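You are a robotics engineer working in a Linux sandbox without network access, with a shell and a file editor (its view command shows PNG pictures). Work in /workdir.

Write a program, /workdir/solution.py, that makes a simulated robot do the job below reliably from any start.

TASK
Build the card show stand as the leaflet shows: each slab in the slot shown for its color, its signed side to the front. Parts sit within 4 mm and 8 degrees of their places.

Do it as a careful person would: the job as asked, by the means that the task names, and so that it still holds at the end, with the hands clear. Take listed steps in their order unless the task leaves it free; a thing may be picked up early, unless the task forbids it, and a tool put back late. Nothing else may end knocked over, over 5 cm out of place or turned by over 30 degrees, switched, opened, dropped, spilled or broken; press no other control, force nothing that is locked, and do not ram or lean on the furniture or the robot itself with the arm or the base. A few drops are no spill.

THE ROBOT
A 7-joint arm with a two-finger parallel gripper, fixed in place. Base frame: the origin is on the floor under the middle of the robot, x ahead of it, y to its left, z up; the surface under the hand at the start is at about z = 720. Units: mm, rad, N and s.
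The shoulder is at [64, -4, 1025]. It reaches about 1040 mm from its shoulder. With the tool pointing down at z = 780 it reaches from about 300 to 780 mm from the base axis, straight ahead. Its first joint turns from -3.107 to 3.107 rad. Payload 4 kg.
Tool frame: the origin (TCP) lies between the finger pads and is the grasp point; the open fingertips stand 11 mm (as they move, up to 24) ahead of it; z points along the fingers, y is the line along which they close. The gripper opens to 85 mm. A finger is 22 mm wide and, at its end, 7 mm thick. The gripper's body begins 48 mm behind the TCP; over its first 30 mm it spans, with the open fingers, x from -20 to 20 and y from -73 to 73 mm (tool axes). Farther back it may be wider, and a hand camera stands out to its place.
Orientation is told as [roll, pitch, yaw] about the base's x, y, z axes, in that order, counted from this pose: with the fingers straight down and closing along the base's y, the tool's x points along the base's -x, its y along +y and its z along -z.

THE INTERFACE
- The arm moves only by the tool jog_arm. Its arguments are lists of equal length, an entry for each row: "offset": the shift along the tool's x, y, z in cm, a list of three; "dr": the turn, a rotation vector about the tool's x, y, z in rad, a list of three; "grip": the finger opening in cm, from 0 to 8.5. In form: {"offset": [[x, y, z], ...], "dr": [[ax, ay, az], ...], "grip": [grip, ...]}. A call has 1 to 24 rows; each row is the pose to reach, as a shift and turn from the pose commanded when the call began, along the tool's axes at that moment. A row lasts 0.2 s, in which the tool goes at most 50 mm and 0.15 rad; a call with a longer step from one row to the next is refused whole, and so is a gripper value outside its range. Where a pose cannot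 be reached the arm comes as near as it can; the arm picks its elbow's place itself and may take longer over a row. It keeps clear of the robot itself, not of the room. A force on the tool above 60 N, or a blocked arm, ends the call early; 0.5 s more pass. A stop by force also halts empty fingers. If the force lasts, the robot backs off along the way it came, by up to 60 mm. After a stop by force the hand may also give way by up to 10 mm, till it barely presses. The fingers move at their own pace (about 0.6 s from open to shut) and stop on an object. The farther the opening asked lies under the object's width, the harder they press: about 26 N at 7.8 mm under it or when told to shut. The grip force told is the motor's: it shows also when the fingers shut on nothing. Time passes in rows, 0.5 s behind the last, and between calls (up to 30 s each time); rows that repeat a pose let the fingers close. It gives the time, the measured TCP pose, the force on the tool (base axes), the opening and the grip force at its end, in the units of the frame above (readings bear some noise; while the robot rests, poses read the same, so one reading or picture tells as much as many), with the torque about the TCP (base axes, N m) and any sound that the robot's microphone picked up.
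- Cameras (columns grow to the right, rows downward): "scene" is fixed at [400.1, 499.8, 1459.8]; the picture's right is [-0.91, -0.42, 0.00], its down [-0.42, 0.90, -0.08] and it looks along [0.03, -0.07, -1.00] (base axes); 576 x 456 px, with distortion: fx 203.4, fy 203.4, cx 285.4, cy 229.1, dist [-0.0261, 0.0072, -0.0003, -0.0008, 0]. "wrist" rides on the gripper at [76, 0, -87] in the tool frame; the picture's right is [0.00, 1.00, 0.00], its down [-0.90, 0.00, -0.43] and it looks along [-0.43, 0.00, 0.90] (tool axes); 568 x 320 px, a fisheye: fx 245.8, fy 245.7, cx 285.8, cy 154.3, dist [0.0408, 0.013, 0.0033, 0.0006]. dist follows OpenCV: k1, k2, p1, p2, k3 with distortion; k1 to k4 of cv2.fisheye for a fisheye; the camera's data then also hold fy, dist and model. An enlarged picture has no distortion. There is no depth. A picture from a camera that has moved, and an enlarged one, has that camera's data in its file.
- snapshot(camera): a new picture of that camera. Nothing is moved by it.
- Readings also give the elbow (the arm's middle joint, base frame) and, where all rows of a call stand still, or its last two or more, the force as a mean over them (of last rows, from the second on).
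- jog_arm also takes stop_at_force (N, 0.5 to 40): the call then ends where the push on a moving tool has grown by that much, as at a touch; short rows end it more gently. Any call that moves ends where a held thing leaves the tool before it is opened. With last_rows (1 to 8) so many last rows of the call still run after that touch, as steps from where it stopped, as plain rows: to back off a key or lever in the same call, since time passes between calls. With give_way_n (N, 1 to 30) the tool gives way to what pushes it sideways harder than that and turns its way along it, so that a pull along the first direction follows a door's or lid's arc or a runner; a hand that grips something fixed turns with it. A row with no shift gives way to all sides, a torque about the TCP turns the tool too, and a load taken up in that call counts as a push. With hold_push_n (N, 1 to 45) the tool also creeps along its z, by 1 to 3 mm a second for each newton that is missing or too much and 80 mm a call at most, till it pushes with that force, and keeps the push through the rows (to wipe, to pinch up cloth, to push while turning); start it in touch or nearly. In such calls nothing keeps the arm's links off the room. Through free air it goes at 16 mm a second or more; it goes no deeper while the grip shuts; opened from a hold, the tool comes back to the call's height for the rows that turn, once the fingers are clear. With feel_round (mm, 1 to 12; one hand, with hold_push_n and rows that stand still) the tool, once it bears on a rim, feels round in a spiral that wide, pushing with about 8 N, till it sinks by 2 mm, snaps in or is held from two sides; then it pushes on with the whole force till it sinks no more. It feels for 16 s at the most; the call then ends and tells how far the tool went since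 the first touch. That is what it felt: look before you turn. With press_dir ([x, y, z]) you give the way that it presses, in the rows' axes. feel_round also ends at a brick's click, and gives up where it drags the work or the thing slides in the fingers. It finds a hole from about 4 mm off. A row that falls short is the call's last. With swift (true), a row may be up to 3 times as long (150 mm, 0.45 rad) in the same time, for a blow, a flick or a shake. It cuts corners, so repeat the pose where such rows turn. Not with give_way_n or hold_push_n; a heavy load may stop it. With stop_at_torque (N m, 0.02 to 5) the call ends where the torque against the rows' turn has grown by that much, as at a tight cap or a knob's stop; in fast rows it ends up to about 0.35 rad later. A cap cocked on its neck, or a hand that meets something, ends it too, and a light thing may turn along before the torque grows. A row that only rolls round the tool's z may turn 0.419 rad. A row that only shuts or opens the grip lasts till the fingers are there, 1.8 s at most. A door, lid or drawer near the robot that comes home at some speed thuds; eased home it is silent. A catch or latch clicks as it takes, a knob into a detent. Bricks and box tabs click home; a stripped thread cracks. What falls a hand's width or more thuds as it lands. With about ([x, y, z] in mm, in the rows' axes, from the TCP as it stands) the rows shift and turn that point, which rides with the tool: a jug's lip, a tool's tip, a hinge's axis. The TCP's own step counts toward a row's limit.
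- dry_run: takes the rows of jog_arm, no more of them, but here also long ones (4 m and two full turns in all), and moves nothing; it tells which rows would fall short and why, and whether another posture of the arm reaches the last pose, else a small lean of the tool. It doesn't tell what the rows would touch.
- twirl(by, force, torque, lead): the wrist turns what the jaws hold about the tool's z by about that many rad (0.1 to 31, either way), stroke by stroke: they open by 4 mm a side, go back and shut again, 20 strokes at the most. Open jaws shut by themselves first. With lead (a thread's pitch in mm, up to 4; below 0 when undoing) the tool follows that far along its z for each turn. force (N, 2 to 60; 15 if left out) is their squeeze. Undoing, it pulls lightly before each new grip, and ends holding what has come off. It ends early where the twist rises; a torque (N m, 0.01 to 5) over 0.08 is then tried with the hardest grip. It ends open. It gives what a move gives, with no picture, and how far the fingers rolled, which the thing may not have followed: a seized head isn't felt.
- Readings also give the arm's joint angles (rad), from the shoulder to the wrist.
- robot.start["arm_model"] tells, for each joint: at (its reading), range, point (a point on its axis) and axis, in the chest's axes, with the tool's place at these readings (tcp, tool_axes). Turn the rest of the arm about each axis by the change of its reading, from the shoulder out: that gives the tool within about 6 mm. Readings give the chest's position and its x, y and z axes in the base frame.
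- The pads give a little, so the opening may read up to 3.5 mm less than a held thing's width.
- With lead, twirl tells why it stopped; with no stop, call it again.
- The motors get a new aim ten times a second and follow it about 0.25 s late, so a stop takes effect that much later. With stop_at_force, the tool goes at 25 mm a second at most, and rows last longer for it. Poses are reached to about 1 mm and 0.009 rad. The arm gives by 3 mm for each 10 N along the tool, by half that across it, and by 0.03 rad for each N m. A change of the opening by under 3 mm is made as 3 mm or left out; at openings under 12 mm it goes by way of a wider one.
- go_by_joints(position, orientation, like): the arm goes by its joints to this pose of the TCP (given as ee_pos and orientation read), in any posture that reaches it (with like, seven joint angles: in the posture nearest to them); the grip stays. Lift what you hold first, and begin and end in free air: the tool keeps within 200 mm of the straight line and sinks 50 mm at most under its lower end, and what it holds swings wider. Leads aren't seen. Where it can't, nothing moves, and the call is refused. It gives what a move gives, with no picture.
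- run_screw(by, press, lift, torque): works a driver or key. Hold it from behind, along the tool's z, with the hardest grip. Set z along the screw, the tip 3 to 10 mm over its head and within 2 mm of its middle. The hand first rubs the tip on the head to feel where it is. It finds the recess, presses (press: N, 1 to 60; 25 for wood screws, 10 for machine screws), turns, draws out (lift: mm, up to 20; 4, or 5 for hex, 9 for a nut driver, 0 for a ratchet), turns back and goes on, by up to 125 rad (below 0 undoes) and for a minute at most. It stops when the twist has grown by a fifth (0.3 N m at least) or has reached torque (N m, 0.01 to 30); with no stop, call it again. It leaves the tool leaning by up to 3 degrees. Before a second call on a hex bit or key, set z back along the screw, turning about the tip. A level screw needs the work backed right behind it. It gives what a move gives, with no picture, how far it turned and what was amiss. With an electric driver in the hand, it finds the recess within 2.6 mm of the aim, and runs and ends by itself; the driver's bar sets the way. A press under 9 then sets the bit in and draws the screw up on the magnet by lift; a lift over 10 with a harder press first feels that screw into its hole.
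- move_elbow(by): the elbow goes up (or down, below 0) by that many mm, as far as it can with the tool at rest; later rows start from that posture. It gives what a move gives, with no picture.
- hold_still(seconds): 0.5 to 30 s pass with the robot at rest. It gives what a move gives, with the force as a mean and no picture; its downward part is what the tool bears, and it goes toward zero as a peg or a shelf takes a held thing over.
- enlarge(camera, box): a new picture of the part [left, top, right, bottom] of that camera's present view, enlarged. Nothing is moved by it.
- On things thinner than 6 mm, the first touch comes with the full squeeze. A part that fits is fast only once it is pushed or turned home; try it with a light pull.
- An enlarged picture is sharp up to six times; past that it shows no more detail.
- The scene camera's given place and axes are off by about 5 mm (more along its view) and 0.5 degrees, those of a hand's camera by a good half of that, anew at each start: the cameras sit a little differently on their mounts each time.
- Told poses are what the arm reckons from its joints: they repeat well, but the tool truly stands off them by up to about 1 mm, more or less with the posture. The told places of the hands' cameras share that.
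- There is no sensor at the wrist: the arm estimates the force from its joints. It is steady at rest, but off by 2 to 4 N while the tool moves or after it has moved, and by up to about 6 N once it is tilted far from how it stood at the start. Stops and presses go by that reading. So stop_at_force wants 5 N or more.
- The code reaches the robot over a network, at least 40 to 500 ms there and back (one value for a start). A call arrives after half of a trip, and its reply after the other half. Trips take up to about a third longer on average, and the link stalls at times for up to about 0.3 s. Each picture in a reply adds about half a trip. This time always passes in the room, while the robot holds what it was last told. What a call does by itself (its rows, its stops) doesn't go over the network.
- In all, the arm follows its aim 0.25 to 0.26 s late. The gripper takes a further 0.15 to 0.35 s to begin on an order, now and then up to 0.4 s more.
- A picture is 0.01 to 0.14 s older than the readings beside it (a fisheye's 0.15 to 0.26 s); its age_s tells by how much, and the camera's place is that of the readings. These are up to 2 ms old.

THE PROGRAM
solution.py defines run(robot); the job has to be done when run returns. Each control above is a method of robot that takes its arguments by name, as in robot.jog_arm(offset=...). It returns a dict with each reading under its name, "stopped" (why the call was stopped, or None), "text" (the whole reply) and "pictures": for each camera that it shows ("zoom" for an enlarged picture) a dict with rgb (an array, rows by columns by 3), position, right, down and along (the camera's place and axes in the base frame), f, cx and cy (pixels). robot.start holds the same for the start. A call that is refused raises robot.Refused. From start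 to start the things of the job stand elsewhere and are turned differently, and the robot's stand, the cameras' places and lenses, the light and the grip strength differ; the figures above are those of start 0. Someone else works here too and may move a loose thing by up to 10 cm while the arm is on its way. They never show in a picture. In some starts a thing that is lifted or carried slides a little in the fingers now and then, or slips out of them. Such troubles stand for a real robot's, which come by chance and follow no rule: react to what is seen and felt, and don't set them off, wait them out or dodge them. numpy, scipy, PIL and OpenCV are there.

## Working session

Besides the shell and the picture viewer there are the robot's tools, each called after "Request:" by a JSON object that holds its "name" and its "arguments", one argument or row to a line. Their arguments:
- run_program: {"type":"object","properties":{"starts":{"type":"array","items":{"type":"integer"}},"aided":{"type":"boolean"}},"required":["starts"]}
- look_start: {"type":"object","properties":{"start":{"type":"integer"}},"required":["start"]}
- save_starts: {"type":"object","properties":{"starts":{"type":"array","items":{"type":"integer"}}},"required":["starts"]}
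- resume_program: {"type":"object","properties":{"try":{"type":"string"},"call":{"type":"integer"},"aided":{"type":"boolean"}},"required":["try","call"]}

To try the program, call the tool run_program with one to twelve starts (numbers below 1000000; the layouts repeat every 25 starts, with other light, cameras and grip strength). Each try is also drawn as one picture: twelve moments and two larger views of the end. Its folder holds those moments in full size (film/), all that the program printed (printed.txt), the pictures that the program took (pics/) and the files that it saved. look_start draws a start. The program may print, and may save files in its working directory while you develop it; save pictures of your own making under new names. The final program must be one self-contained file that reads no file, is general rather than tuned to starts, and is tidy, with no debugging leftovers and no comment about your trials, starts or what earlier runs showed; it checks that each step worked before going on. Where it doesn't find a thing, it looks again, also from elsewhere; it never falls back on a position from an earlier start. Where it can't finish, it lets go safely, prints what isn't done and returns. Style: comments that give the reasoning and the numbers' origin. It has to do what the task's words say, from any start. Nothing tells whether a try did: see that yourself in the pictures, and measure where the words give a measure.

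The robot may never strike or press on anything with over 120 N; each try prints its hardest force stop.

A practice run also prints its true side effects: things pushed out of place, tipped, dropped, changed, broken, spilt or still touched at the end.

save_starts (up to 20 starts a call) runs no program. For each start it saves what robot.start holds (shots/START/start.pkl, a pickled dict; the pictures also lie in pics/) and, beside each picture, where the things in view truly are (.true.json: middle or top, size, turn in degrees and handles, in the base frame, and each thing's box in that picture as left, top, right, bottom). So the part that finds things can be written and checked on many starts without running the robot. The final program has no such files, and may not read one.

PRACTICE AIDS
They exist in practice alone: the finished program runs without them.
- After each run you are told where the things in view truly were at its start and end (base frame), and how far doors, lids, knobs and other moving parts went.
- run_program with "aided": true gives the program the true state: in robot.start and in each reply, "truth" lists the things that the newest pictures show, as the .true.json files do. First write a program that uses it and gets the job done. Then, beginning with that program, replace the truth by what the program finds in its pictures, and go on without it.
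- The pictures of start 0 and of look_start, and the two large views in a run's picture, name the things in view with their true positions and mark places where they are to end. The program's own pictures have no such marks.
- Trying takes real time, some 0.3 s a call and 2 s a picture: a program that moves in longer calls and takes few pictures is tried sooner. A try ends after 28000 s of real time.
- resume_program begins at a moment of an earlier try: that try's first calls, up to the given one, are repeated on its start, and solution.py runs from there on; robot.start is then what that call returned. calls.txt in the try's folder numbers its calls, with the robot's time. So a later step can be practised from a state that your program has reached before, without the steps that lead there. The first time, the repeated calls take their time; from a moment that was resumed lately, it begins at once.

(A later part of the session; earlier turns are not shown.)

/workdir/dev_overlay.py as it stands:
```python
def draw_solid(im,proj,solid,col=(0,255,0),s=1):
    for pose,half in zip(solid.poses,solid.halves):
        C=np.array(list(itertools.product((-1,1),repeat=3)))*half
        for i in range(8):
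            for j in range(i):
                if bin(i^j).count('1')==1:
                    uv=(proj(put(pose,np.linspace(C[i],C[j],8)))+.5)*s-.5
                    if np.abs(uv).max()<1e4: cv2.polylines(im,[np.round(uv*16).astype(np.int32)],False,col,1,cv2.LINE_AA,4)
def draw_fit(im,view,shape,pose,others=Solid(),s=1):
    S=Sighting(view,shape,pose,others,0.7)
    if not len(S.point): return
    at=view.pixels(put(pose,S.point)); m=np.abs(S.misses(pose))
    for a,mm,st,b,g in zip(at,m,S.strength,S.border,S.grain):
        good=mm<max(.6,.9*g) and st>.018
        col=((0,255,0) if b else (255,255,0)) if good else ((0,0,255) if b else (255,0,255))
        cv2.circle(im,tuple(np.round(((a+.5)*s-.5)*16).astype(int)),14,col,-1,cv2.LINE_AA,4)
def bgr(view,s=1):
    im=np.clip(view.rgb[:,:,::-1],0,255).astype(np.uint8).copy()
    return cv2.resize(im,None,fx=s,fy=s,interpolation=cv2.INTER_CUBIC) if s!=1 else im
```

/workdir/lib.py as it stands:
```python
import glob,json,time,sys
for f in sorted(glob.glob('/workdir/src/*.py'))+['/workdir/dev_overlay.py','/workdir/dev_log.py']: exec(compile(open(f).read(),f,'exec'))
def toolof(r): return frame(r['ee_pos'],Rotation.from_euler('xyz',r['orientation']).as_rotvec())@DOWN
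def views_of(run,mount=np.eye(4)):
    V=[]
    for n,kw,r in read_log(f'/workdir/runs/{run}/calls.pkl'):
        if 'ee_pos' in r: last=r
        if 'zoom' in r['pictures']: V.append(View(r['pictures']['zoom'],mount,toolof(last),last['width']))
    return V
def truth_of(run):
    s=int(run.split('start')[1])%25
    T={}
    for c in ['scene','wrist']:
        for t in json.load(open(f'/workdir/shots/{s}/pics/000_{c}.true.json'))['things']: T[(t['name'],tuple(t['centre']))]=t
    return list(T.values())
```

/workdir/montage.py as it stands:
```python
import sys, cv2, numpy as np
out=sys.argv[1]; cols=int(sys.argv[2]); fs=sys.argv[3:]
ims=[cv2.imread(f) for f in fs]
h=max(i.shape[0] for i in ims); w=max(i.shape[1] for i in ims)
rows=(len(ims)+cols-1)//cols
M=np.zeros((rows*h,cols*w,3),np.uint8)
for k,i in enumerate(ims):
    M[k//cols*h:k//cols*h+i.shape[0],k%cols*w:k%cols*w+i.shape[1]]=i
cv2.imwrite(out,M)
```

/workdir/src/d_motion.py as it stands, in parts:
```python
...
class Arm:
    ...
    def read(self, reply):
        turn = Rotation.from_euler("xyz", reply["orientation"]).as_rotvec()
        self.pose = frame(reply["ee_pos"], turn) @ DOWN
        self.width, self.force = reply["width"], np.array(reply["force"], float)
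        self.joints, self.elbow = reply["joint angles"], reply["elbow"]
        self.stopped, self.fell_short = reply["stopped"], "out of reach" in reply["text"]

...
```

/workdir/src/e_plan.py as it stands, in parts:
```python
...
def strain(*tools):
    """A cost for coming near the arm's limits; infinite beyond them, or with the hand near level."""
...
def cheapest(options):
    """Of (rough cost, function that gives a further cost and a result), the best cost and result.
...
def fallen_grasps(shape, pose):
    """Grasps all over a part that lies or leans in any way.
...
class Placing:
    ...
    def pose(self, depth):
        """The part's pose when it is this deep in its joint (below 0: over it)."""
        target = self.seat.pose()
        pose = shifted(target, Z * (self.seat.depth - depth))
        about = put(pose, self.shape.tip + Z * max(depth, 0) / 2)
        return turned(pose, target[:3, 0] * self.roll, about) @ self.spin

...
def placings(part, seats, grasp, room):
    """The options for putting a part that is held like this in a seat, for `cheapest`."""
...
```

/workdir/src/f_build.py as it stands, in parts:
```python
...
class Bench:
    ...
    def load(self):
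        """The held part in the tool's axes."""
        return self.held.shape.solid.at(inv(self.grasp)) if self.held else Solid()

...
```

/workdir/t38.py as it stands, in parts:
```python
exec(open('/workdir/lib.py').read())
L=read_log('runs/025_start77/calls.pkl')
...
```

View /workdir/runs/027_start129/film.png

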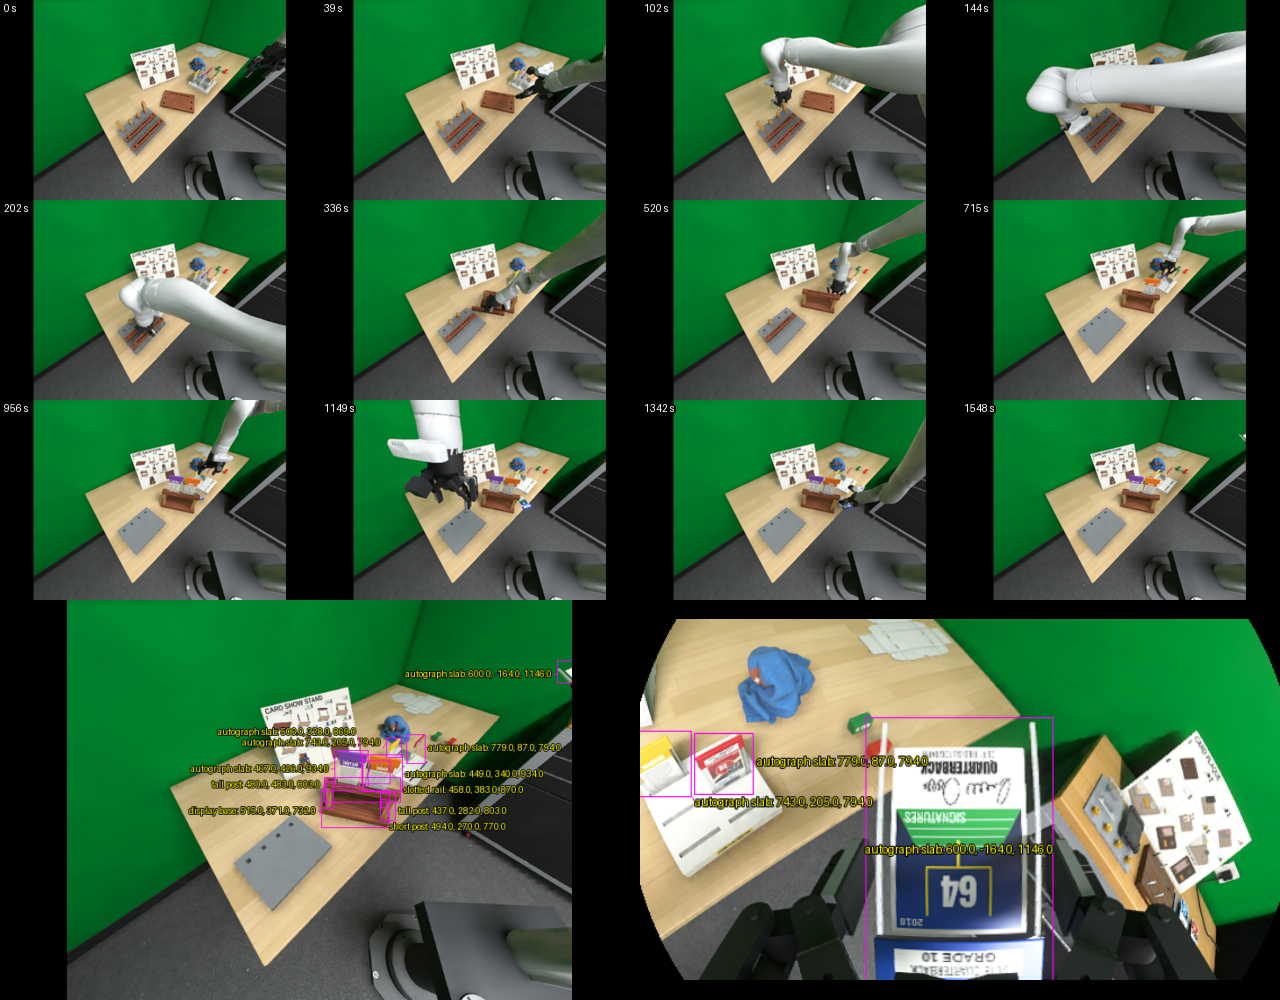

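```bash
cd /workdir; sed -n 157,176p runs/027_start129/trace.txt | cut -c1-300; cat > t51.py <<'EOF'
exec(open('/workdir/lib.py').read())
run=sys.argv[1]; a,b=int(sys.argv[2]),int(sys.argv[3])
with open(f'runs/{run}/calls.pkl','rb') as f:
    k=0
    while k<=b:
        try: n,kw,r=pickle.load(f)
        except EOFError: break
        if k>=a:
            if 'ee_pos' in r: print(k,n,np.round(r['ee_pos']),np.round(r['orientation'],2),np.round(r['joint angles'],2),r['stopped'],'w',r['width'],'F',r['force'], np.round(kw['like'],2) if 'like' in kw else '')
            elif n=='dry_run': print(k,n,r['text'][:420].replace('\n',' | '))
            else: print(k,n)
        k+=1
EOF
python3 t51.py 027_start129 690 708; grep -n -E "^ *(69[0-9]|70[0-9])\b" runs/027_start129/calls.txt | cut -c1-250
```

```text
 1355 #693 pick blue slab w 79.9 at [ 0. -4. 67.] tool z [ 0.    0.83 -0.56] q [310.31   0.51  -0.01   0.06]  cpu 1
 1355 #693   can_go False time: 1355.0
ee_pos: [514.0, 165.8, 766.5]
orientation: [0.0, 0.595, -2.756]
force: [0.3, -0.9, -1.1]
torque: [0.17, -0.23, 0.04]
width: 79.9
grasp_force: 31.7
joint angl [ 0.72  0.8   0.54  2.33 -2.54  0.64  2.47]
 1365 #696 TROUBLE in carry go_by_joints was refused (it found no way there; nothing moved) sbl:0.72 w 79.9 F [0.3, -1.1, -1.4] 
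 1369 #698   can_go False time: 1368.9
ee_pos: [591.4, 142.4, 1195.1]
orientation: [0.281, 1.002, -2.607]
force: [-0.8, -1.6, -2.1]
torque: [0.25, -0.45, 0.14]
width: 79.9
grasp_force: 31.1
joint  [ 0.08 -0.03 -0.22  1.89 -2.83 -0.27  2.96]
 1372 #701 TROUBLE in carry go_by_joints was refused (it found no way there; nothing moved) sbl:0.72 w 79.9 F [-0.4, -2.5, -1.5] 
 1376 #703   can_go False time: 1376.5
690 jog_arm [513. 166. 738.] [ 0.    0.6  -2.76] [ 0.72  0.89  0.53  2.33 -2.61  0.72  2.5 ] None w 85.3 F [1.5, -2.3, -1.3] 
691 jog_arm [514. 166. 738.] [ 0.    0.6  -2.76] [ 0.72  0.89  0.53  2.33 -2.61  0.72  2.5 ] None w 85.3 F [1.4, -2.0, -1.8] 
692 jog_arm [514. 166. 738.] [ 0.    0.6  -2.76] [ 0.72  0.89  0.53  2.33 -2.61  0.72  2.5 ] None w 79.9 F [1.5, -1.8, -1.9] 
693 jog_arm [514. 166. 766.] [ 0.    0.6  -2.76] [ 0.72  0.8   0.54  2.33 -2.54  0.64  2.47] None w 79.9 F [0.3, -0.9, -1.1] 
694 jog_arm [ 514.  166. 1094.] [ 0.    0.6  -2.76] [-0.9   0.35 -1.58  1.83 -2.48 -0.8   2.6 ] None w 79.9 F [1.0, -1.7, -1.6] 
695 go_by_joints [ 561.  166. 1068.] [ 0.18  0.7  -2.67] [-0.32  0.18 -0.83  1.92 -2.44 -0.48  2.57] None w 79.9 F [-0.3, -1.9, -1.6] [-0.29  0.18 -0.79  1.91 -2.48 -0.47  2.6 ]
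696 go_by_joints [ 591.  141. 1154.] [ 0.28  1.   -2.61] [ 0.06  0.01 -0.25  2.   -2.47 -0.15  2.6 ] None w 79.9 F [0.3, -1.1, -1.4] [ 0.31  0.    0.    2.   -2.48 -0.15  2.6 ]
697 hold_still [ 591.  141. 1155.] [ 0.28  1.   -2.61] [ 0.06  0.   -0.25  1.99 -2.48 -0.15  2.6 ] None w 79.9 F [0.2, -0.7, -1.2] 
698 jog_arm [ 591.  142. 1195.] [ 0.28  1.   -2.61] [ 0.08 -0.03 -0.22  1.89 -2.83 -0.27  2.96] None w 79.9 F [-0.8, -1.6, -2.1] 
699 jog_arm [ 591.  142. 1195.] [ 0.28  1.   -2.61] [ 0.08 -0.03 -0.22  1.89 -2.83 -0.27  2.96] None w 79.9 F [-0.8, -1.6, -2.1] 
700 go_by_joints [ 594.  127. 1171.] [ 0.26  0.99 -2.64] [ 0.07 -0.01 -0.19  1.94 -2.87 -0.21  3.  ] None w 79.9 F [1.4, -2.0, 0.0] [ 0.16 -0.02 -0.11  1.95 -2.83 -0.21  2.96]
701 go_by_joints [ 595.  114. 1147.] [ 0.24  0.98 -2.68] [ 0.06  0.01 -0.18  2.   -2.79 -0.14  2.92] None w 79.9 F [-0.4, -2.5, -1.5] [ 0.23  0.    0.    2.   -2.83 -0.15  2.96]
702 hold_still [ 595.  114. 1147.] [ 0.24  0.98 -2.68] [ 0.06  0.01 -0.18  2.   -2.79 -0.15  2.92] None w 79.9 F [-0.3, -2.2, -1.7] 
703 jog_arm [ 594.  114. 1187.] [ 0.24  0.98 -2.68] [ 0.41 -0.04  0.16  1.91 -2.92 -0.28  3.06] None w 79.9 F [-0.2, -1.2, -2.5] 
704 jog_arm [ 595.  113. 1187.] [ 0.24  0.98 -2.68] [ 0.4  -0.04  0.16  1.91 -2.92 -0.28  3.06] None w 79.9 F [-0.3, -1.2, -2.5] 
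705 go_by_joints [ 597.  104. 1166.] [ 0.24  0.98 -2.69] [ 0.4  -0.02  0.19  1.96 -2.94 -0.21  3.08] None w 79.9 F [0.0, -0.4, -3.1] [ 0.3  -0.02  0.08  1.95 -2.92 -0.21  3.06]
706 go_by_joints [ 598.   93. 1147.] [ 0.24  0.98 -2.71] [ 0.39 -0.    0.2   2.01 -2.9  -0.14  3.04] None w 79.9 F [0.2, -0.8, -0.4] [ 0.19  0.    0.    2.   -2.92 -0.15  3.06]
707 hold_still [ 598.   93. 1147.] [ 0.24  0.98 -2.71] [ 0.39 -0.    0.2   2.01 -2.9  -0.14  3.04] None w 79.9 F [0.3, -0.6, -0.2] 
708 jog_arm [ 597.   93. 1186.] [ 0.24  0.98 -2.71] [ 0.51 -0.05  0.31  1.91 -2.93 -0.28  3.08] None w 79.9 F [-0.5, -1.2, 0.1] 
690:690 1350.2 s jog_arm
691:691 1351.2 s jog_arm
692:692 1353.0 s jog_arm
693:693 1355.0 s jog_arm
694:694 1359.4 s jog_arm
695:695 1362.1 s go_by_joints
696:696 1364.9 s go_by_joints
697:697 1366.5 s hold_still
698:698 1368.9 s jog_arm
699:699 1370.4 s jog_arm
700:700 1371.5 s go_by_joints
701:701 1372.5 s go_by_joints
702:702 1374.1 s hold_still
703:703 1376.5 s jog_arm
704:704 1377.9 s jog_arm
705:705 1379.0 s go_by_joints
706:706 1380.2 s go_by_joints
707:707 1381.8 s hold_still
708:708 1384.2 s jog_arm
709:709 1385.6 s jog_arm
```

```bash
cd /workdir; awk '$1>=320' runs/027_start134/trace.txt | grep -v -E "see_joint|insert|see_built" | cut -c1-220 | sed -n 1,48p; ls runs/027_start134/ov_5[4-9]* runs/027_start129/ov_63*
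```

```text
  321 #199 DROP right short post [399. 487. 919.]
  323 #200 TROUBLE in deliver injected drop poa:1.00 w 0.0 F [-0.8, 0.5, 0.9] 
  345 #221 check_parts lost: right short post  cpu 4
  345 #221 find_standing lost: right short post  cpu 4
  345 #221   hunt post oak (array([399.72, 518.95, 730.65]), array([0.28, 0.96, 0.  ])) 0.77
  398 #236   hunt post oak (array([400.74, 519.21, 730.15]), array([0.28, 0.96, 0.  ])) 0.85
  398 #236 find_fallen rip:401,519,730/-13/90  cpu 53
  398 #236 survey rat:644,59,734/115/0 fot:208,580,730/131/0 rip:401,519,730/-13/90 mir:209,580,751/131/0 ors:563,79,794/-65/0 pus:622,106,794/-66/0 grs:607,-16,794/114/0 bls:725,39,794/-65/0 res:666,12,794/-65/0 yes:681
  398 #236   plan right short post open 40 [ 0.  0. 65.] [array([ 0.,  0., 28.])] down 1.00 cpu 4
  434 #240 see_loose right short post [ 0.2 -0.3 -0.8] [1 0 0] poa:1.00 cpu 0
  441 #246 see_loose right short post [ 0.  -0.1  0. ] [0 0 0] poa:0.93 cpu 0
  452 #254 pick right short post w 20.1 at [ 2.  0. 38.] tool z [ 1.  0. -0.] q [635.16   1.05   0.28   0.01]  cpu 4
  466 #260 carry to base! roll 0.00/0.00 depth 0.0 down 1.00 q [453.01   0.62  -2.3   -0.  ] j [ 0.87  0.86 -1.55]  cpu 2
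  472 #266   cut short stopped in row 5: the force on the tool changed by as much a F [ 0.9 -2.1  1.6] w 20.1 [ 0.8 -0.5 -6.7] [1 4 2] []
  474 #268   plan right short post open 40 [ 0.  0. 65.] [array([ 0.,  0., 28.])] down 1.00 cpu 7
  489 #273 see_loose right short post [-0.2  1.3  0.8] [4 0 0] poa:0.95 cpu 0
  497 #279 see_loose right short post [-0.2  0.3 -0.3] [0 0 0] poa:0.93 cpu 0
  509 #289 pick right short post w 20.1 at [ 1.  0. 25.] tool z [1. 0. 0.] q [467.98   0.69   0.8    0.  ]  cpu 7
  516 #294 carry to base! roll 0.00/0.00 depth 0.0 down 1.00 q [463.62   0.64   0.81   0.  ] j [0.09 0.65 0.9 ]  cpu 1
  522 #300   cut short stopped in row 5: the force on the tool changed by as much a F [-1.3 -0.8 -0.3] w 20.1 [ 0.6 -1.  -6.2] [3 1 0] []
  525 #302   plan right short post open 40 [ 0.  0. 65.] [array([ 0.,  0., 28.])] down 1.00 cpu 8
  535 #306 see_loose right short post [-0.1 -1.   0.4] [-1  0  0] poa:0.93 cpu 0
  543 #312 see_loose right short post [-0.1 -0.1 -0.2] [0 0 0] poa:0.95 cpu 0
  554 #321 pick right short post w 20.1 at [ 2.  0. 25.] tool z [1. 0. 0.] q [465.89   0.69   0.81   0.  ]  cpu 8
  560 #326 carry to base! roll 0.00/0.00 depth 0.0 down 1.00 q [463.49   0.64   0.82  -0.  ] j [0.09 0.65 0.9 ]  cpu 1
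  563 #329   cut short stopped in row 5: the force on the tool changed by as much a F [-1.7 -0.6  0.3] w 20.1 [-0.2  0.7 -6.2] [ 0 -1  0] []
  566 #331   plan right short post open 40 [ 0.  0. 65.] [array([ 0.,  0., 28.])] down 1.00 cpu 6
  573 #334 see_loose right short post [-0.2  0.8  0.4] [-1  0  0] poa:0.93 cpu 0
  581 #340 see_loose right short post [-0.1 -0.2 -0.2] [0 0 0] poa:0.93 cpu 0
  588 #345 pick right short post w 20.1 at [ 2.  0. 25.] tool z [1. 0. 0.] q [467.69   0.69   0.82  -0.  ]  cpu 6
  595 #350 carry to base! roll 0.00/0.00 depth 0.0 down 1.00 q [464.01   0.65   0.81  -0.  ] j [0.08 0.65 0.89]  cpu 2
  601 #356   cut short stopped in row 4: the force on the tool changed by as much a F [-1.5  0.6  1.1] w 20.1 [ 0.3  0.1 -6.3] [ 2  0 -1] []
  604 #358   plan right short post open 40 [ 0.  0. 65.] [array([ 0.,  0., 28.])] down 1.00 cpu 7
  613 #362 see_loose right short post [-0.1 -0.2 -0.1] [-2  0  0] poa:0.93 cpu 0
  620 #368 see_loose right short post [-0.2  0.3 -0.3] [0 0 0] poa:0.95 cpu 0
  632 #377 pick right short post w 20.1 at [ 2.  0. 25.] tool z [1. 0. 0.] q [467.89   0.69   0.81  -0.  ]  cpu 7
  638 #382 carry to base! roll 0.00/0.00 depth 0.0 down 1.00 q [463.2    0.64   0.81  -0.  ] j [0.08 0.65 0.89]  cpu 1
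  644 #388   cut short stopped in row 5: the force on the tool changed by as much a F [ 0.3 -1.6  0.5] w 20.1 [-0.4 -0.8 -6.3] [ 2 -1 -2] []
  647 #390   plan right short post open 40 [ 0.  0. 65.] [array([ 0.,  0., 28.])] down 1.00 cpu 6
  655 #394 see_loose right short post [-0.2 -0.9  0.2] [-1  0  0] poa:0.93 cpu 0
  663 #400 see_loose right short post [-0.1  0.  -0. ] [0 0 0] poa:0.95 cpu 0
  672 #407 pick right short post w 20.1 at [ 2.  0. 26.] tool z [1. 0. 0.] q [466.42   0.69   0.81  -0.  ]  cpu 7
  679 #412 carry to base! roll 0.00/0.00 depth 0.0 down 1.00 q [463.6    0.64   0.82  -0.  ] j [0.07 0.65 0.89]  cpu 2
  685 #418   cut short stopped in row 5: the force on the tool changed by as much a F [-0.4 -0.9  2.1] w 20.1 [-0.1  0.4 -6.4] [ 2  1 -1] []
  688 #420   plan right short post open 40 [ 0.  0. 65.] [array([ 0.,  0., 28.])] down 1.00 cpu 7
  696 #423 see_loose right short post [-0.  -0.2  0. ] [-1  0  0] poa:0.95 cpu 0
  702 #427 see_loose right short post [-0.1  0.1 -0. ] [0 0 0] poa:0.94 cpu 0
  714 #437 pick right short post w 20.1 at [ 2.  0. 25.] tool z [1. 0. 0.] q [466.7    0.69   0.82  -0.  ]  cpu 7
runs/027_start129/ov_635_see_loose.jpg
runs/027_start134/ov_543_hunt.jpg
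runs/027_start134/ov_547_see_loose.jpg
runs/027_start134/ov_570_hunt.jpg
runs/027_start134/ov_587_hunt.jpg
runs/027_start134/ov_591_see_loose.jpg
```

```bash
cd /workdir; awk '$1>=455 && $1<=760' runs/027_start135/trace.txt | grep -v -E "see_joint|insert|see_built" | cut -c1-220 | sed -n 1,30p; cat mkres.py; cat dev_resume.py | head -30
```

```text
  457 #230 pick left short post w 20.0 at [ 3. -0. 22.] tool z [ 0.3  -0.   -0.95] q [586.96   0.73  -0.86   0.28]  cpu 8
  461 #231 DROP left short post [317. 508. 904.]
  462 #232 TROUBLE in deliver injected drop poa:1.00 w 0.0 F [0.2, 0.1, 0.2] 
  486 #253 check_parts lost: left short post, right short post  cpu 3
  486 #253 find_standing lost: right short post  cpu 7
  486 #253   hunt post oak (array([573.47, 529.21, 760.72]), array([-0.34,  0.  ,  0.94])) 0.55
  541 #269   hunt post oak (array([582.09, 533.55, 760.75]), array([ 0.18, -0.01, -0.98])) 0.48
  541 #269   hunt post oak (array([269.46, 541.09, 750.73]), array([-0.58,  0.82, -0.01])) 0.81
  598 #285   hunt post oak (array([269.57, 541.46, 750.46]), array([-0.57,  0.82,  0.  ])) 0.87
  598 #285 find_fallen rip:270,541,750/48/90  cpu 95
  598 #285 survey rat:644,95,734/141/0 fot:203,570,730/132/0 lep:272,591,766/39/0 rip:270,541,750/48/90 mir:203,570,751/132/0 ors:563,78,794/-40/0 pus:604,128,795/-40/0 grs:643,11,794/140/0 bls:726,112,795/-39/0 res:685,
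  598 #285   plan left short post open 40 [ 0.  0. 65.] [array([ 0.  , -0.01, 28.  ])] down 0.96 cpu 9
  636 #290 see_loose left short post [ 0.3 -0.1  0.1] [ 0 -1 15] poa:1.00 cpu 0
  644 #296 see_loose left short post [-0.1 -0.  -0.1] [ 0  1 -1] poa:0.99 cpu 0
  657 #306 pick left short post w 20.0 at [ 4. -0. 21.] tool z [ 0.29 -0.   -0.96] q [556.62   0.65  -0.82   0.29]  cpu 9
  667 #311 carry to stand roll 0.00/0.00 depth 15.0 down 0.96 q [395.99   0.24  -0.13   0.08] j [0.14 0.25 0.17]  cpu 1
  677 #320   no grip right short post cpu 5
  712 #327 push right short post to [235.7 588.2 769.5] F [0.1 0.6 0.8]  cpu 13
  712 #327 TROUBLE in pick the right short post could not be gripped where it was  w 0.0 F [0.1, 0.6, 0.8] 
  736 #348 check_parts lost: right short post  cpu 3
  736 #348 find_standing lost:   cpu 4
  736 #348 survey rat:644,95,734/141/0 fot:203,570,730/132/0 rip:415,404,767/-18/0 mir:203,570,751/132/0 ors:563,77,794/-40/0 pus:604,127,795/-40/0 grs:643,11,794/140/0 bls:726,112,795/-40/0 res:684,61,794/-40/0 yes:646,
  736 #348   no grip right short post cpu 13
  736 #348 push right short post to [ 623.1  -55.5 1086.6] F [-0.1  0.6 -0.2]  cpu 0
  736 #348 TROUBLE in pick the right short post could not be gripped where it was  w 85.3 F [-0.1, 0.6, -0.2] 
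import pickle,sys,base64
# dev: resume from a saved state.  mkres.py state.pkl
st=pickle.load(open(sys.argv[1],'rb')); import os
st['model']=pickle.load(open(os.path.dirname(sys.argv[1])+'/calls.pkl','rb'))[2]['arm_model']
s=base64.b64encode(pickle.dumps(st)).decode()
open('dev_resume.py','w').write('''
import base64
_ST=pickle.loads(base64.b64decode("%s"))
def _ainit(self,robot):
    self.robot=robot; self.read(robot.hold_still(seconds=0.5)); self.aim=self.pose; self.opening=0 if _ST['held'] else min(self.width,85); self.mount=_ST['mount']; self.gain=_ST['gain']; self.stuck=False; self.model=_ST['model']
Arm.__init__=_ainit
_binit=Builder.__init__
def _b(self,robot):
    _binit(self,robot); self.calibrated=True; self.grasp=_ST['grasp']
    for p in [self.base,self.rack,self.foam]+self.parts:
        p.pose,p.built=_ST['poses'][p.name]
        if p.name==_ST['held']: self.held=p
Builder.__init__=_b
_sv=Builder.survey
def _s(self,around):
    Builder.survey=_sv
    if %r: _sv(self,self.arm.pose[:3,3])
Builder.survey=_s
'''%(s,'survey' in sys.argv[1]))

import base64
_ST=pickle.loads(base64.b64decode("gASVMg8AAAAAAAB9lCiMAW6UTegBjAVtb3VudJSMFm51bXB5Ll9jb3JlLm11bHRpYXJyYXmUjAxfcmVjb25zdHJ1Y3SUk5SMBW51bXB5lIwHbmRhcnJheZSTlEsAhZRDAWKUh5RSlChLAUsESwSGlGgGjAVkdHlwZZSTlIwCZjiUiYiHlFKUKEsDjAE8lE5OTkr/////Sv////9LAHSUYolDgGL2t/C5UGi/cEWWUnry7L9bmreuuEfbv3Atuv3NklJAwD1Zjvb/7z+ZStPMz3Jkv4Nzsp/VS1u/ZkVSZHzR+j9Qa4608gk9PwClZF/FR9u/ZXdGUYHy7D8+McM8ZElWwAAAAAAAAAAAAAAAAAAAAAAAAAAAAAAAAAAAAAAAAPA/lHSUYowEZ2FpbpRoBWgISwCFlGgKh5RSlChLAUsDhZRoEolDGDZiyabmSfA/LarAgLS+7z8eLlb4XLTvP5R0lGKMBWdyYXNwlGgFaAhLAIWUaAqHlFKUKEsBSwRLBIaUaBKJQ4DX25VOaZJ2P39Crxjg/+8/7tcuKfNhL78AEJkro+7Qv5cv/mczYeE//4oaFyvfZr9T4zXxcN7qP8D+Iu+Aui3A066bwFTe6j8KoAjZN3xzv7EPWVhCYeG/oB4Urym2R0AAAAAAAAAAAAAAAAAAAAAAAAAAAAAAAAAAAAAAAADwP5R0lGKMBGhlbGSUTowFcG9zZXOUfZQojARiYXNllGgFaAhLAIWUaAqHlFKUKEsBSwRLBIaUaBKJQ4BCHR3DBkzfPw7w1hur6es/FxA7yp8dWD/vrqi+z2N7QHtPiGat6eu/bouHWv9L3z+VnAMpNRlXP5JTTAjAznRAlVs+Jue1QD8ADKepXypgv8RH5KT7/+8/42f39wU8h0AAAAAAAAAAAAAAAAAAAAAAAAAAAAAAAAAAAAAAAADwP5R0lGKIhpSMBHJhY2uUaAVoCEsAhZRoCoeUUpQoSwFLBEsEhpRoEolDgFUuF9/p9dq/7psWoaYF7b8pN2V1pfZLP0Mj4EuxGYRA+0AKdKcF7T9Ucmad6fXavyI/4ygE+TA/TPgwldxwTUCHUWXRP1UgP3iC902n70w/CK+BKv//7z+g3uhsSVaHQAAAAAAAAAAAAAAAAAAAAAAAAAAAAAAAAAAAAAAAAPA/lHSUYomGlIwEZm9hbZRoBWgISwCFlGgKh5RSlChLAUsESwSGlGgSiUOAfG5R5crR5L8lswBvG03ov7fglsGlvB4/VodO+qwNakC+iPViG03oP1fUzbr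K0eS/dfM52mt0OT/5etVUNxWCQKVPgnyYqSy/K1mxUYhlNj/cHdDT///vP+4ncDDvGodAAAAAAAAAAAAAAAAAAAAAAAAAAAAAAAAAAAAAAAAA8D+UdJRiiYaUjA5sZWZ0IHRhbGwgcG9zdJRoBWgISwCFlGgKh5RSlChLAUsESwSGlGgSiUOAIvLX+zdG3z+XvLdSS+vrP3E7+SUFrFk/ytq1S41je0C8YHczTOvrv77E4rE9Rt8/aeA20+aQRL/zFiGS/DF8QI3EYwg9hFW/F36Sm4hfUb+PvjUD/f/vP/PwXFjdO4dAAAAAAAAAAAAAAAAAAAAAAAAAAAAAAAAAAAAAAAAA8D+UdJRiiIaUjA9yaWdodCB0YWxsIHBvc3SUaAVoCEsAhZRoCoeUUpQoSwFLBEsEhpRoEolDgEIgpBPmFN8/ESWc4w356z/eCXpA+aVUP3o6iFQu3oBAZ4B4IQ7567/5dgj32RTfP6JeMOuYxWA/GuPEzCr5cEDkaz3MZEtTP5F4BZGPK2G/TFd28Pn/7z+2CvsaWzyHQAAAAAAAAAAAAAAAAAAAAAAAAAAAAAAAAAAAAAAAAPA/lHSUYoiGlIwIdG9wIHJhaWyUaAVoCEsAhZRoCoeUUpQoSwFLBEsEhpRoEolDgJ3Gobehct8/oIUaBdLe6z/Wc/2EsmpHvzaFCk9ViH5A035kPc/e6783FQTUo3LfP6JjyX3U+1g/kx52WduadkDduMWQQoNbP/REug2LoSC/kye6Bv3/7z9SRiQZddOKQAAAAAAAAAAAAAAAAAAAAAAAAAAAAAAAAAAAAAAAAPA/lHSUYoiGlIwPbGVmdCBzaG9ydCBwb3N0lGgFaAhLAIWUaAqHlFKUKEsBSwRLBIaUaBKJQ4CgvxaWWkrfP7zl46Ql6us/UPvX6dtUML/4Gp4+NkB4QFrsCwUj6uu/LOMNiVlK3z8+j10KA9tZPxNEqK2Ea3pAfFSSYP+MWD9HHOifsihCvzFz0lL9/+8/0b2mBtM9h0AAAAAAAAAAAAAAAAAAAAAAAAAAAAAAAAAAAAAAAADwP5R0lGKIhpSMEHJpZ2h0IHNob3J0IHBvc3SUaAVoCEsAhZRoCoeUUpQoSwFLBEsEhpRoEolDgCd9eeFgaN8/4zQusKvh6z9iSKCK3n9oP6UU1uLMiH5AqCTdQLXh67+GvjnlY2jfP+4yD8i5qUE/r49QTLFebkAq8f8w6VlQv+0WicByg2e/21kZUfb/7z/kYCwgGj+HQAAAAAAAAAAAAAAAAAAAAAAAAAAAAAAAAAAAAAAAAPA/lHSUYoiGlIwLbWlkZGxlIHJhaWyUaAVoCEsAhZRoCoeUUpQoSwFLBEsEhpRoEolDgIl02kifCN8/JLLJUmH86z/yRd3lE8lxPzkriFvRantAJT8exHf8678z2nBBfQjfPzpI9hMmLWc/73y/o5fLdEA75UsA+Co4P/Ju5Ll5LHW/0xY31uP/7z+k6stT682IQAAAAAAAAAAAAAAAAAAAAAAAAAAAAAAAAAAAAAAAAPA/lHSUYoiGlIwLb3JhbmdlIHNsYWKUaAVoCEsAhZRoCoeUUpQoSwFLBEsEhpRoEolDgHcZS8D+098/2AeGpiLD6z8AjEesDaVHPzvmZ1RQJ31AdWaJRyPD679i8+z1/dPfP+E2m0qPZTw/ePECF7UFeUCxe3cBFeXxPoLOiAgUk0u/u0vVQf//7z9/kQsZjQyLQAAAAAAAAAAAAAAAAAAAAAAAAAAAAAAAAAAAAAAAAPA/lHSUYoiGlIwLcHVycGxlIHNsYWKUaAVoCEsAhZRoCoeUUpQoSwFLBEsEhpRoEolDgP7kE58lZd8/2zxHWp/i6z9KEhvRtlYUPwMPZGbl5X9AMIgyS5/i67+TPjNwJWXfP/y8gOf6fjQ/22OI5atKdED9r2d6grsuP+fdAuZl+Cy/AvMg5P//7z9f1qqlYguLQAAAAAAAAAAAAAAAAAAAAAAAAAAAAAAAAAAAAAAAAPA/lHSUYoiGlIwKZ3JlZW4gc2xhYpROiYaUjAlibHVlIHNsYWKUaAVoCEsAhZRoCoeUUpQoSwFLBEsEhpRoEolDgDU5RptI/No/IEJYNSwE7T+3Jj9MOV9Bvw5cf/4lpIZALkZHgCwE7b9zH+y5SPzaP7a0UYdyTRC/oV/oXt5OQ0Ch52fZf+glP2Os6DuHnEA/9veDs///7z/TinCTMK6GQAAAAAAAAAAAAAAAAAAAAAAAAAAAAAAAAAAAAAAAAPA/lHSUYomGlIwIcmVkIHNsYWKUaAVoCEsAhZRoCoeUUpQoSwFLBEsEhpRoEolDgI6/9wFOhdo/mN/3/H0f7T8Nuc9KNOtsv6+LNKJ40IRAAg4uSYwf7b8PmIvKPIXaP2M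Bx+I+c16/V7gooob+JkBY0kM5LPctv//y2oxkUHA/iOGWT+//7z+FVgIXS62GQAAAAAAAAAAAAAAAAAAAAAAAAAAAAAAAAAAAAAAAAPA/lHSUYomGlIwLeWVsbG93IHNsYWKUaAVoCEsAhZRoCoeUUpQoSwFLBEsEhpRoEolDgPFTXQAJ29q/2m74J+AL7b+Fq2Zaqg5TP9r42r8RRYVAi0GWm+AL7T99eipWDNvav+3uiOqdyUG/yvQLMy2aYEDvUT6S1xFQP/7lf8/xIUs/8mK4Rf7/7z9SI7t7V66GQAAAAAAAAAAAAAAAAAAAAAAAAAAAAAAAAAAAAAAAAPA/lHSUYomGlHWMBW1vZGVslH2UKIwCYXSUXZQoRz/xUyYXwb2lRz/T+MqBmPHURz9fdRBNVR1pRz/4/u9eyAx0R78mSEDhcZ+ARz/0T2FnIyTIR0AAfzOHFglXZYwFcmFuZ2WUXZQoXZQoR8AIb0SRKYiQR0AIb0SRKYiQZV2UKEfAAZfG+9Jz1kdAAZfG+9Jz1mVdlChHwAhvRJEpiJBHQAhvRJEpiJBlXZQoRz+h37k4m1IAR0AEPu9eyAx0ZV2UKEfACG9EkSmIkEdACG9EkSmIkGVdlChHwABWGRFI/aBHQABWGRFI/aBlXZQoR8AIb0SRKYiQR0AIb0SRKYiQZWWMBXBvaW50lF2UKF2UKEdATgAAAAAAAEcAAAAAAAAAAEfAYAzMzMzMzWVdlChHQFAszMzMzM1HwAQAAAAAAABHAAAAAAAAAABlXZQoR0BZLMzMzMzNR0BJwAAAAAAAR0BpBmZmZmZmZV2UKEdAX1MzMzMzM0dAW+ZmZmZmZkdAeQZmZmZmZmVdlChHQGqpmZmZmZpHQHIhmZmZmZpHQHUhmZmZmZplXZQoR0BwSzMzMzMzR0B3tmZmZmZmR0BzJmZmZmZmZV2UKEdAcEgAAAAAAEdAd7GZmZmZmkdAYWAAAAAAAGVljARheGlzlF2UKF2UKEcAAAAAAAAAAEcAAAAAAAAAAEc/8AAAAAAAAGVdlChHv+xD/lyR0U5HP94CdSVGCqZHAAAAAAAAAABlXZQoR7/CbpeNT987R7/RW1c+qzZ6R7/udFOO801qZV2UKEe/7Dye7L+xW0c/3hysCDEm6Ue/Q6kqMFUyYWVdlChHv9y/sVtXPqtHv+rw2ETQE6lHP9Mi0OVgQYllXZQoR7/sPJ7sv7FbRz/eHk92X9iuR79AYk3S8an8ZV2UKEc/RvAGjbi6x0c/YgW8AaNuL0c/8AAAAAAAAGVljAZzbGlkZXOUXZQoiYmJiYmJiWWMA3RjcJRdlChHQHBGZmZmZmZHQHerMzMzMzNHwAjMzMzMzM1ljAl0b29sX2F4ZXOUXZQoXZQoR7/wAAAAAAAAR79W8AaNuLrHRz9G8AaNuLrHZV2UKEe/VvAGjbi6x0c/8AAAAAAAAEe/YgW8AaNuL2VdlChHv0bwBo24usdHv2IFvAGjbi9Hv/AAAAAAAABlZXV1Lg=="))
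def _ainit(self,robot):
    self.robot=robot; self.read(robot.hold_still(seconds=0.5)); self.aim=self.pose; self.opening=0 if _ST['held'] else min(self.width,85); self.mount=_ST['mount']; self.gain=_ST['gain']; self.stuck=False; self.model=_ST['model']
Arm.__init__=_ainit
_binit=Builder.__init__
def _b(self,robot):
    _binit(self,robot); self.calibrated=True; self.grasp=_ST['grasp']
    for p in [self.base,self.rack,self.foam]+self.parts:
        p.pose,p.built=_ST['poses'][p.name]
        if p.name==_ST['held']: self.held=p
Builder.__init__=_b
_sv=Builder.survey
def _s(self,around):
    Builder.survey=_sv
    if True: _sv(self,self.arm.pose[:3,3])
Builder.survey=_s
```

```bash
cd /workdir; ls runs/027_start135/ov_* | awk -F_ '$3>=253 && $3<=350' | tr '\n' ' '; ls runs/027_start135/state* | tr '\n' ' ' | cut -c1-1500 >/dev/null; python3 montage.py pics/m.png 3 runs/027_start134/ov_547_see_loose.jpg runs/027_start129/ov_635_see_loose.jpg runs/027_start134/ov_543_hunt.jpg runs/027_start135/ov_285_hunt.jpg runs/027_start134/ov_273_see_loose.jpg runs/027_start135/ov_269_hunt.jpg; python3 t35.py 2>&1 | head -3; cat t35.py
```

```text
runs/027_start135/ov_253_hunt.jpg runs/027_start135/ov_269_hunt.jpg runs/027_start135/ov_285_hunt.jpg runs/027_start135/ov_290_see_loose.jpg runs/027_start135/ov_296_see_loose.jpg runs/027_start135/ov_309_see_joint.jpg runs/027_start135/ov_312_see_joint.jpg runs/027_start135/ov_320_see_built.jpg Traceback (most recent call last):
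  File "/workdir/t35.py", line 2, in <module>
    L=read_log(sys.argv[1]+'/calls.pkl')
exec(open('/workdir/lib.py').read())
L=read_log(sys.argv[1]+'/calls.pkl')
prev={}
for k in range(int(sys.argv[2]),int(sys.argv[3])):
    name,kw,rep=L[k]
    T=rep.get('truth')
    if not T: continue
    T=T['things'] if isinstance(T,dict) else T
    print(k,name,rep.get('ee_pos'),'|',' ; '.join('%s %s %s'%(t['name'][:9],np.round(t['centre']).astype(int),np.round(t['size']).astype(int)) for t in T if any(w in t['name'] for w in sys.argv[4:])))
```

View /workdir/pics/m.png

```text
read_image /workdir/pics/m.png failed: ret.returncode=1, ret.stderr=b'convert: the picture is 7200x1136 pixels; each side may be at most 4096\n'
```

```bash
cd /workdir; python3 - <<'EOF'
import cv2,numpy as np
fs=['runs/027_start134/ov_547_see_loose.jpg','runs/027_start129/ov_635_see_loose.jpg','runs/027_start134/ov_273_see_loose.jpg']
ims=[cv2.imread(f) for f in fs]; print([i.shape for i in ims])
top=np.hstack([cv2.resize(i,(540,540)) for i in ims])
rows=[top]
for f in ['runs/027_start134/ov_543_hunt.jpg','runs/027_start135/ov_285_hunt.jpg']:
    i=cv2.imread(f); rows.append(cv2.resize(i,(1620,int(i.shape[0]*1620/i.shape[1]))))
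cv2.imwrite('pics/m.png',np.vstack(rows))
EOF
python3 t35.py runs/027_start135 318 349 "short"
```

```text
[(568, 568, 3), (568, 568, 3), (568, 568, 3)]
318 jog_arm [356.6, 372.3, 788.5] | short pos [360 374 770] [20 20 83] ; short pos [270 541 750] [20 20 83]
319 jog_arm [356.9, 372.5, 853.4] | short pos [360 374 770] [20 20 83] ; short pos [270 541 750] [20 20 83]
320 enlarge None | short pos [360 374 770] [20 20 83] ; short pos [270 541 750] [20 20 83]
321 dry_run None | short pos [360 374 770] [20 20 83] ; short pos [270 541 750] [20 20 83]
322 jog_arm [309.5, 489.1, 928.9] | short pos [360 374 770] [20 20 83] ; short pos [270 541 750] [20 20 83]
323 jog_arm [236.6, 589.2, 928.7] | short pos [360 374 770] [20 20 83] ; short pos [270 541 750] [20 20 83]
324 jog_arm [235.7, 589.2, 797.0] | short pos [360 374 770] [20 20 83] ; short pos [270 541 750] [20 20 83]
325 jog_arm [236.6, 588.6, 766.8] | short pos [360 374 770] [20 20 83] ; short pos [270 541 750] [20 20 83]
326 jog_arm [263.7, 549.0, 767.0] | short pos [360 374 770] [20 20 83] ; short pos [297 506 750] [20 20 83]
327 jog_arm [235.7, 588.2, 769.5] | short pos [360 374 770] [20 20 83] ; short pos [297 506 750] [20 20 83]
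328 hold_still [235.8, 588.2, 769.6] | short pos [360 374 770] [20 20 83] ; short pos [297 506 750] [20 20 83]
329 jog_arm [236.7, 588.5, 810.3] | short pos [360 374 770] [20 20 83] ; short pos [297 506 750] [20 20 83]
330 jog_arm [236.4, 589.3, 1000.3] | short pos [360 374 770] [20 20 83] ; short pos [297 506 750] [20 20 83]
331 dry_run None | short pos [360 374 770] [20 20 83] ; short pos [297 506 750] [20 20 83]
332 jog_arm [216.1, 584.1, 1084.9] | short pos [360 374 770] [20 20 83] ; short pos [297 506 750] [20 20 83]
333 enlarge None | short pos [360 374 770] [20 20 83] ; short pos [297 506 750] [20 20 83]
334 dry_run None | short pos [360 374 770] [20 20 83] ; short pos [297 506 750] [20 20 83]
335 jog_arm [360.4, 509.6, 1085.2] | short pos [360 374 770] [20 20 83] ; short pos [297 506 750] [20 20 83]
336 enlarge None | short pos [360 374 770] [20 20 83] ; short pos [297 506 750] [20 20 83]
337 dry_run None | short pos [360 374 770] [20 20 83] ; short pos [297 506 750] [20 20 83]
338 jog_arm [480.0, 399.0, 1084.9] | short pos [360 374 770] [20 20 83] ; short pos [297 506 750] [20 20 83]
339 enlarge None | short pos [360 374 770] [20 20 83] ; short pos [297 506 750] [20 20 83]
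340 dry_run None | short pos [360 374 770] [20 20 83] ; short pos [297 506 750] [20 20 83]
341 jog_arm [567.2, 261.5, 1085.6] | short pos [360 374 770] [20 20 83] ; short pos [297 506 750] [20 20 83]
342 enlarge None | short pos [360 374 770] [20 20 83] ; short pos [297 506 750] [20 20 83]
343 dry_run None | short pos [360 374 770] [20 20 83] ; short pos [297 506 750] [20 20 83]
344 jog_arm [616.2, 107.6, 1085.4] | short pos [360 374 770] [20 20 83] ; short pos [297 506 750] [20 20 83]
345 enlarge None | short pos [360 374 770] [20 20 83] ; short pos [297 506 750] [20 20 83]
346 dry_run None | short pos [360 374 770] [20 20 83] ; short pos [297 506 750] [20 20 83]
347 jog_arm [623.1, -55.5, 1086.6] | short pos [360 374 770] [20 20 83] ; short pos [297 506 750] [20 20 83]
348 enlarge None | short pos [360 374 770] [20 20 83] ; short pos [297 506 750] [20 20 83]
```

View /workdir/pics/m.png

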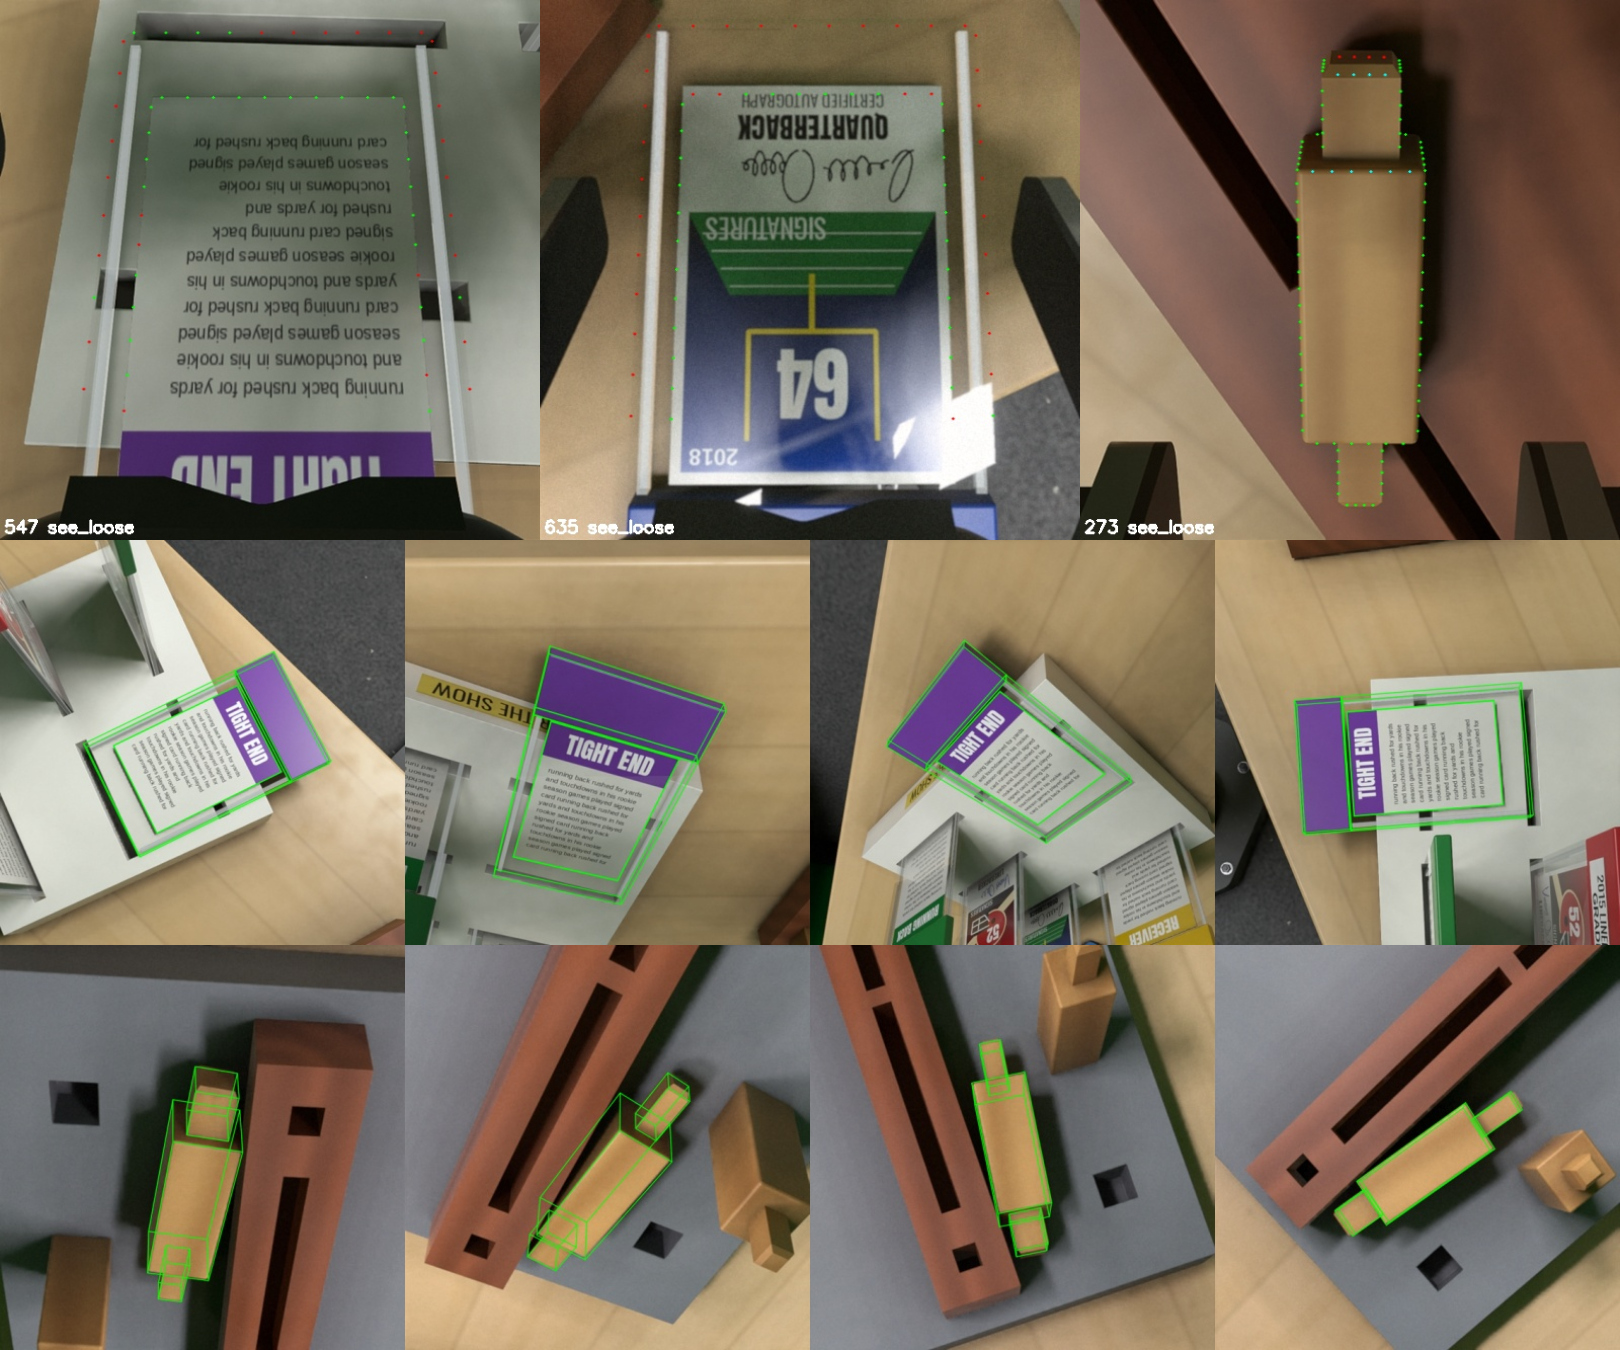

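```bash
cd /workdir; cat > t52.py <<'EOF'
exec(open('/workdir/t27.py').read().split("if __name__")[0])
b,st=load(sys.argv[1]); part=[p for p in b.parts if p.name==sys.argv[2]][0]
room=b.room(part); shape=part.shape
print(part.pose, b.base.pose[:3,3])
n=0; res=collections.Counter()
for cost,grasp in fallen_grasps(shape,part.pose):
    tool=part.pose@grasp
    opts=list(placings(part,[part.seat],grasp,room))
    c=cheapest(opts)[0] if opts else None
    key=(round(float(grasp[2,2]),2), round(float(grasp[2,0]),1))
    res[key,('noopt' if c is None else 'blocked' if c==np.inf else 'ok'), strain(tool)<np.inf]+=1
for k in sorted(res): print(k,res[k])
EOF
python3 t52.py runs/027_start134/state_268_pick.pkl "right short post"
```

```text
[[ -0.     1.    -0.01 395.19]
 [  0.    -0.01  -1.   336.06]
 [ -1.    -0.    -0.   753.83]
 [  0.     0.     0.     1.  ]] [438.46 334.05 743.79]
((-0.84, -0.5), 'blocked', np.True_) 6
((-0.84, 0.5), 'ok', False) 6
((-0.72, -0.7), 'blocked', np.True_) 6
((-0.72, 0.7), 'blocked', False) 5
((-0.72, 0.7), 'blocked', np.True_) 1
((-0.56, -0.8), 'blocked', np.True_) 6
((-0.56, 0.8), 'blocked', np.True_) 6
((-0.39, -0.9), 'noopt', np.True_) 6
((-0.39, 0.9), 'noopt', np.True_) 6
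((-0.2, -1.0), 'noopt', np.True_) 6
((-0.2, 1.0), 'noopt', np.True_) 6
((0.0, -1.0), 'noopt', np.True_) 6
((0.0, 0.0), 'noopt', False) 2
((0.0, 0.0), 'noopt', np.True_) 42
((0.0, 1.0), 'noopt', np.True_) 6
((0.2, -1.0), 'noopt', np.True_) 6
((0.2, 1.0), 'noopt', np.True_) 6
((0.39, -0.9), 'noopt', np.True_) 6
((0.39, 0.9), 'noopt', np.True_) 6
((0.57, -0.8), 'noopt', np.True_) 6
((0.57, 0.8), 'noopt', np.True_) 6
((0.72, -0.7), 'noopt', np.True_) 6
((0.72, 0.7), 'noopt', np.True_) 6
((0.84, -0.5), 'noopt', False) 2
((0.84, -0.5), 'noopt', np.True_) 4
((0.84, 0.5), 'noopt', False) 2
((0.84, 0.5), 'noopt', np.True_) 4
```

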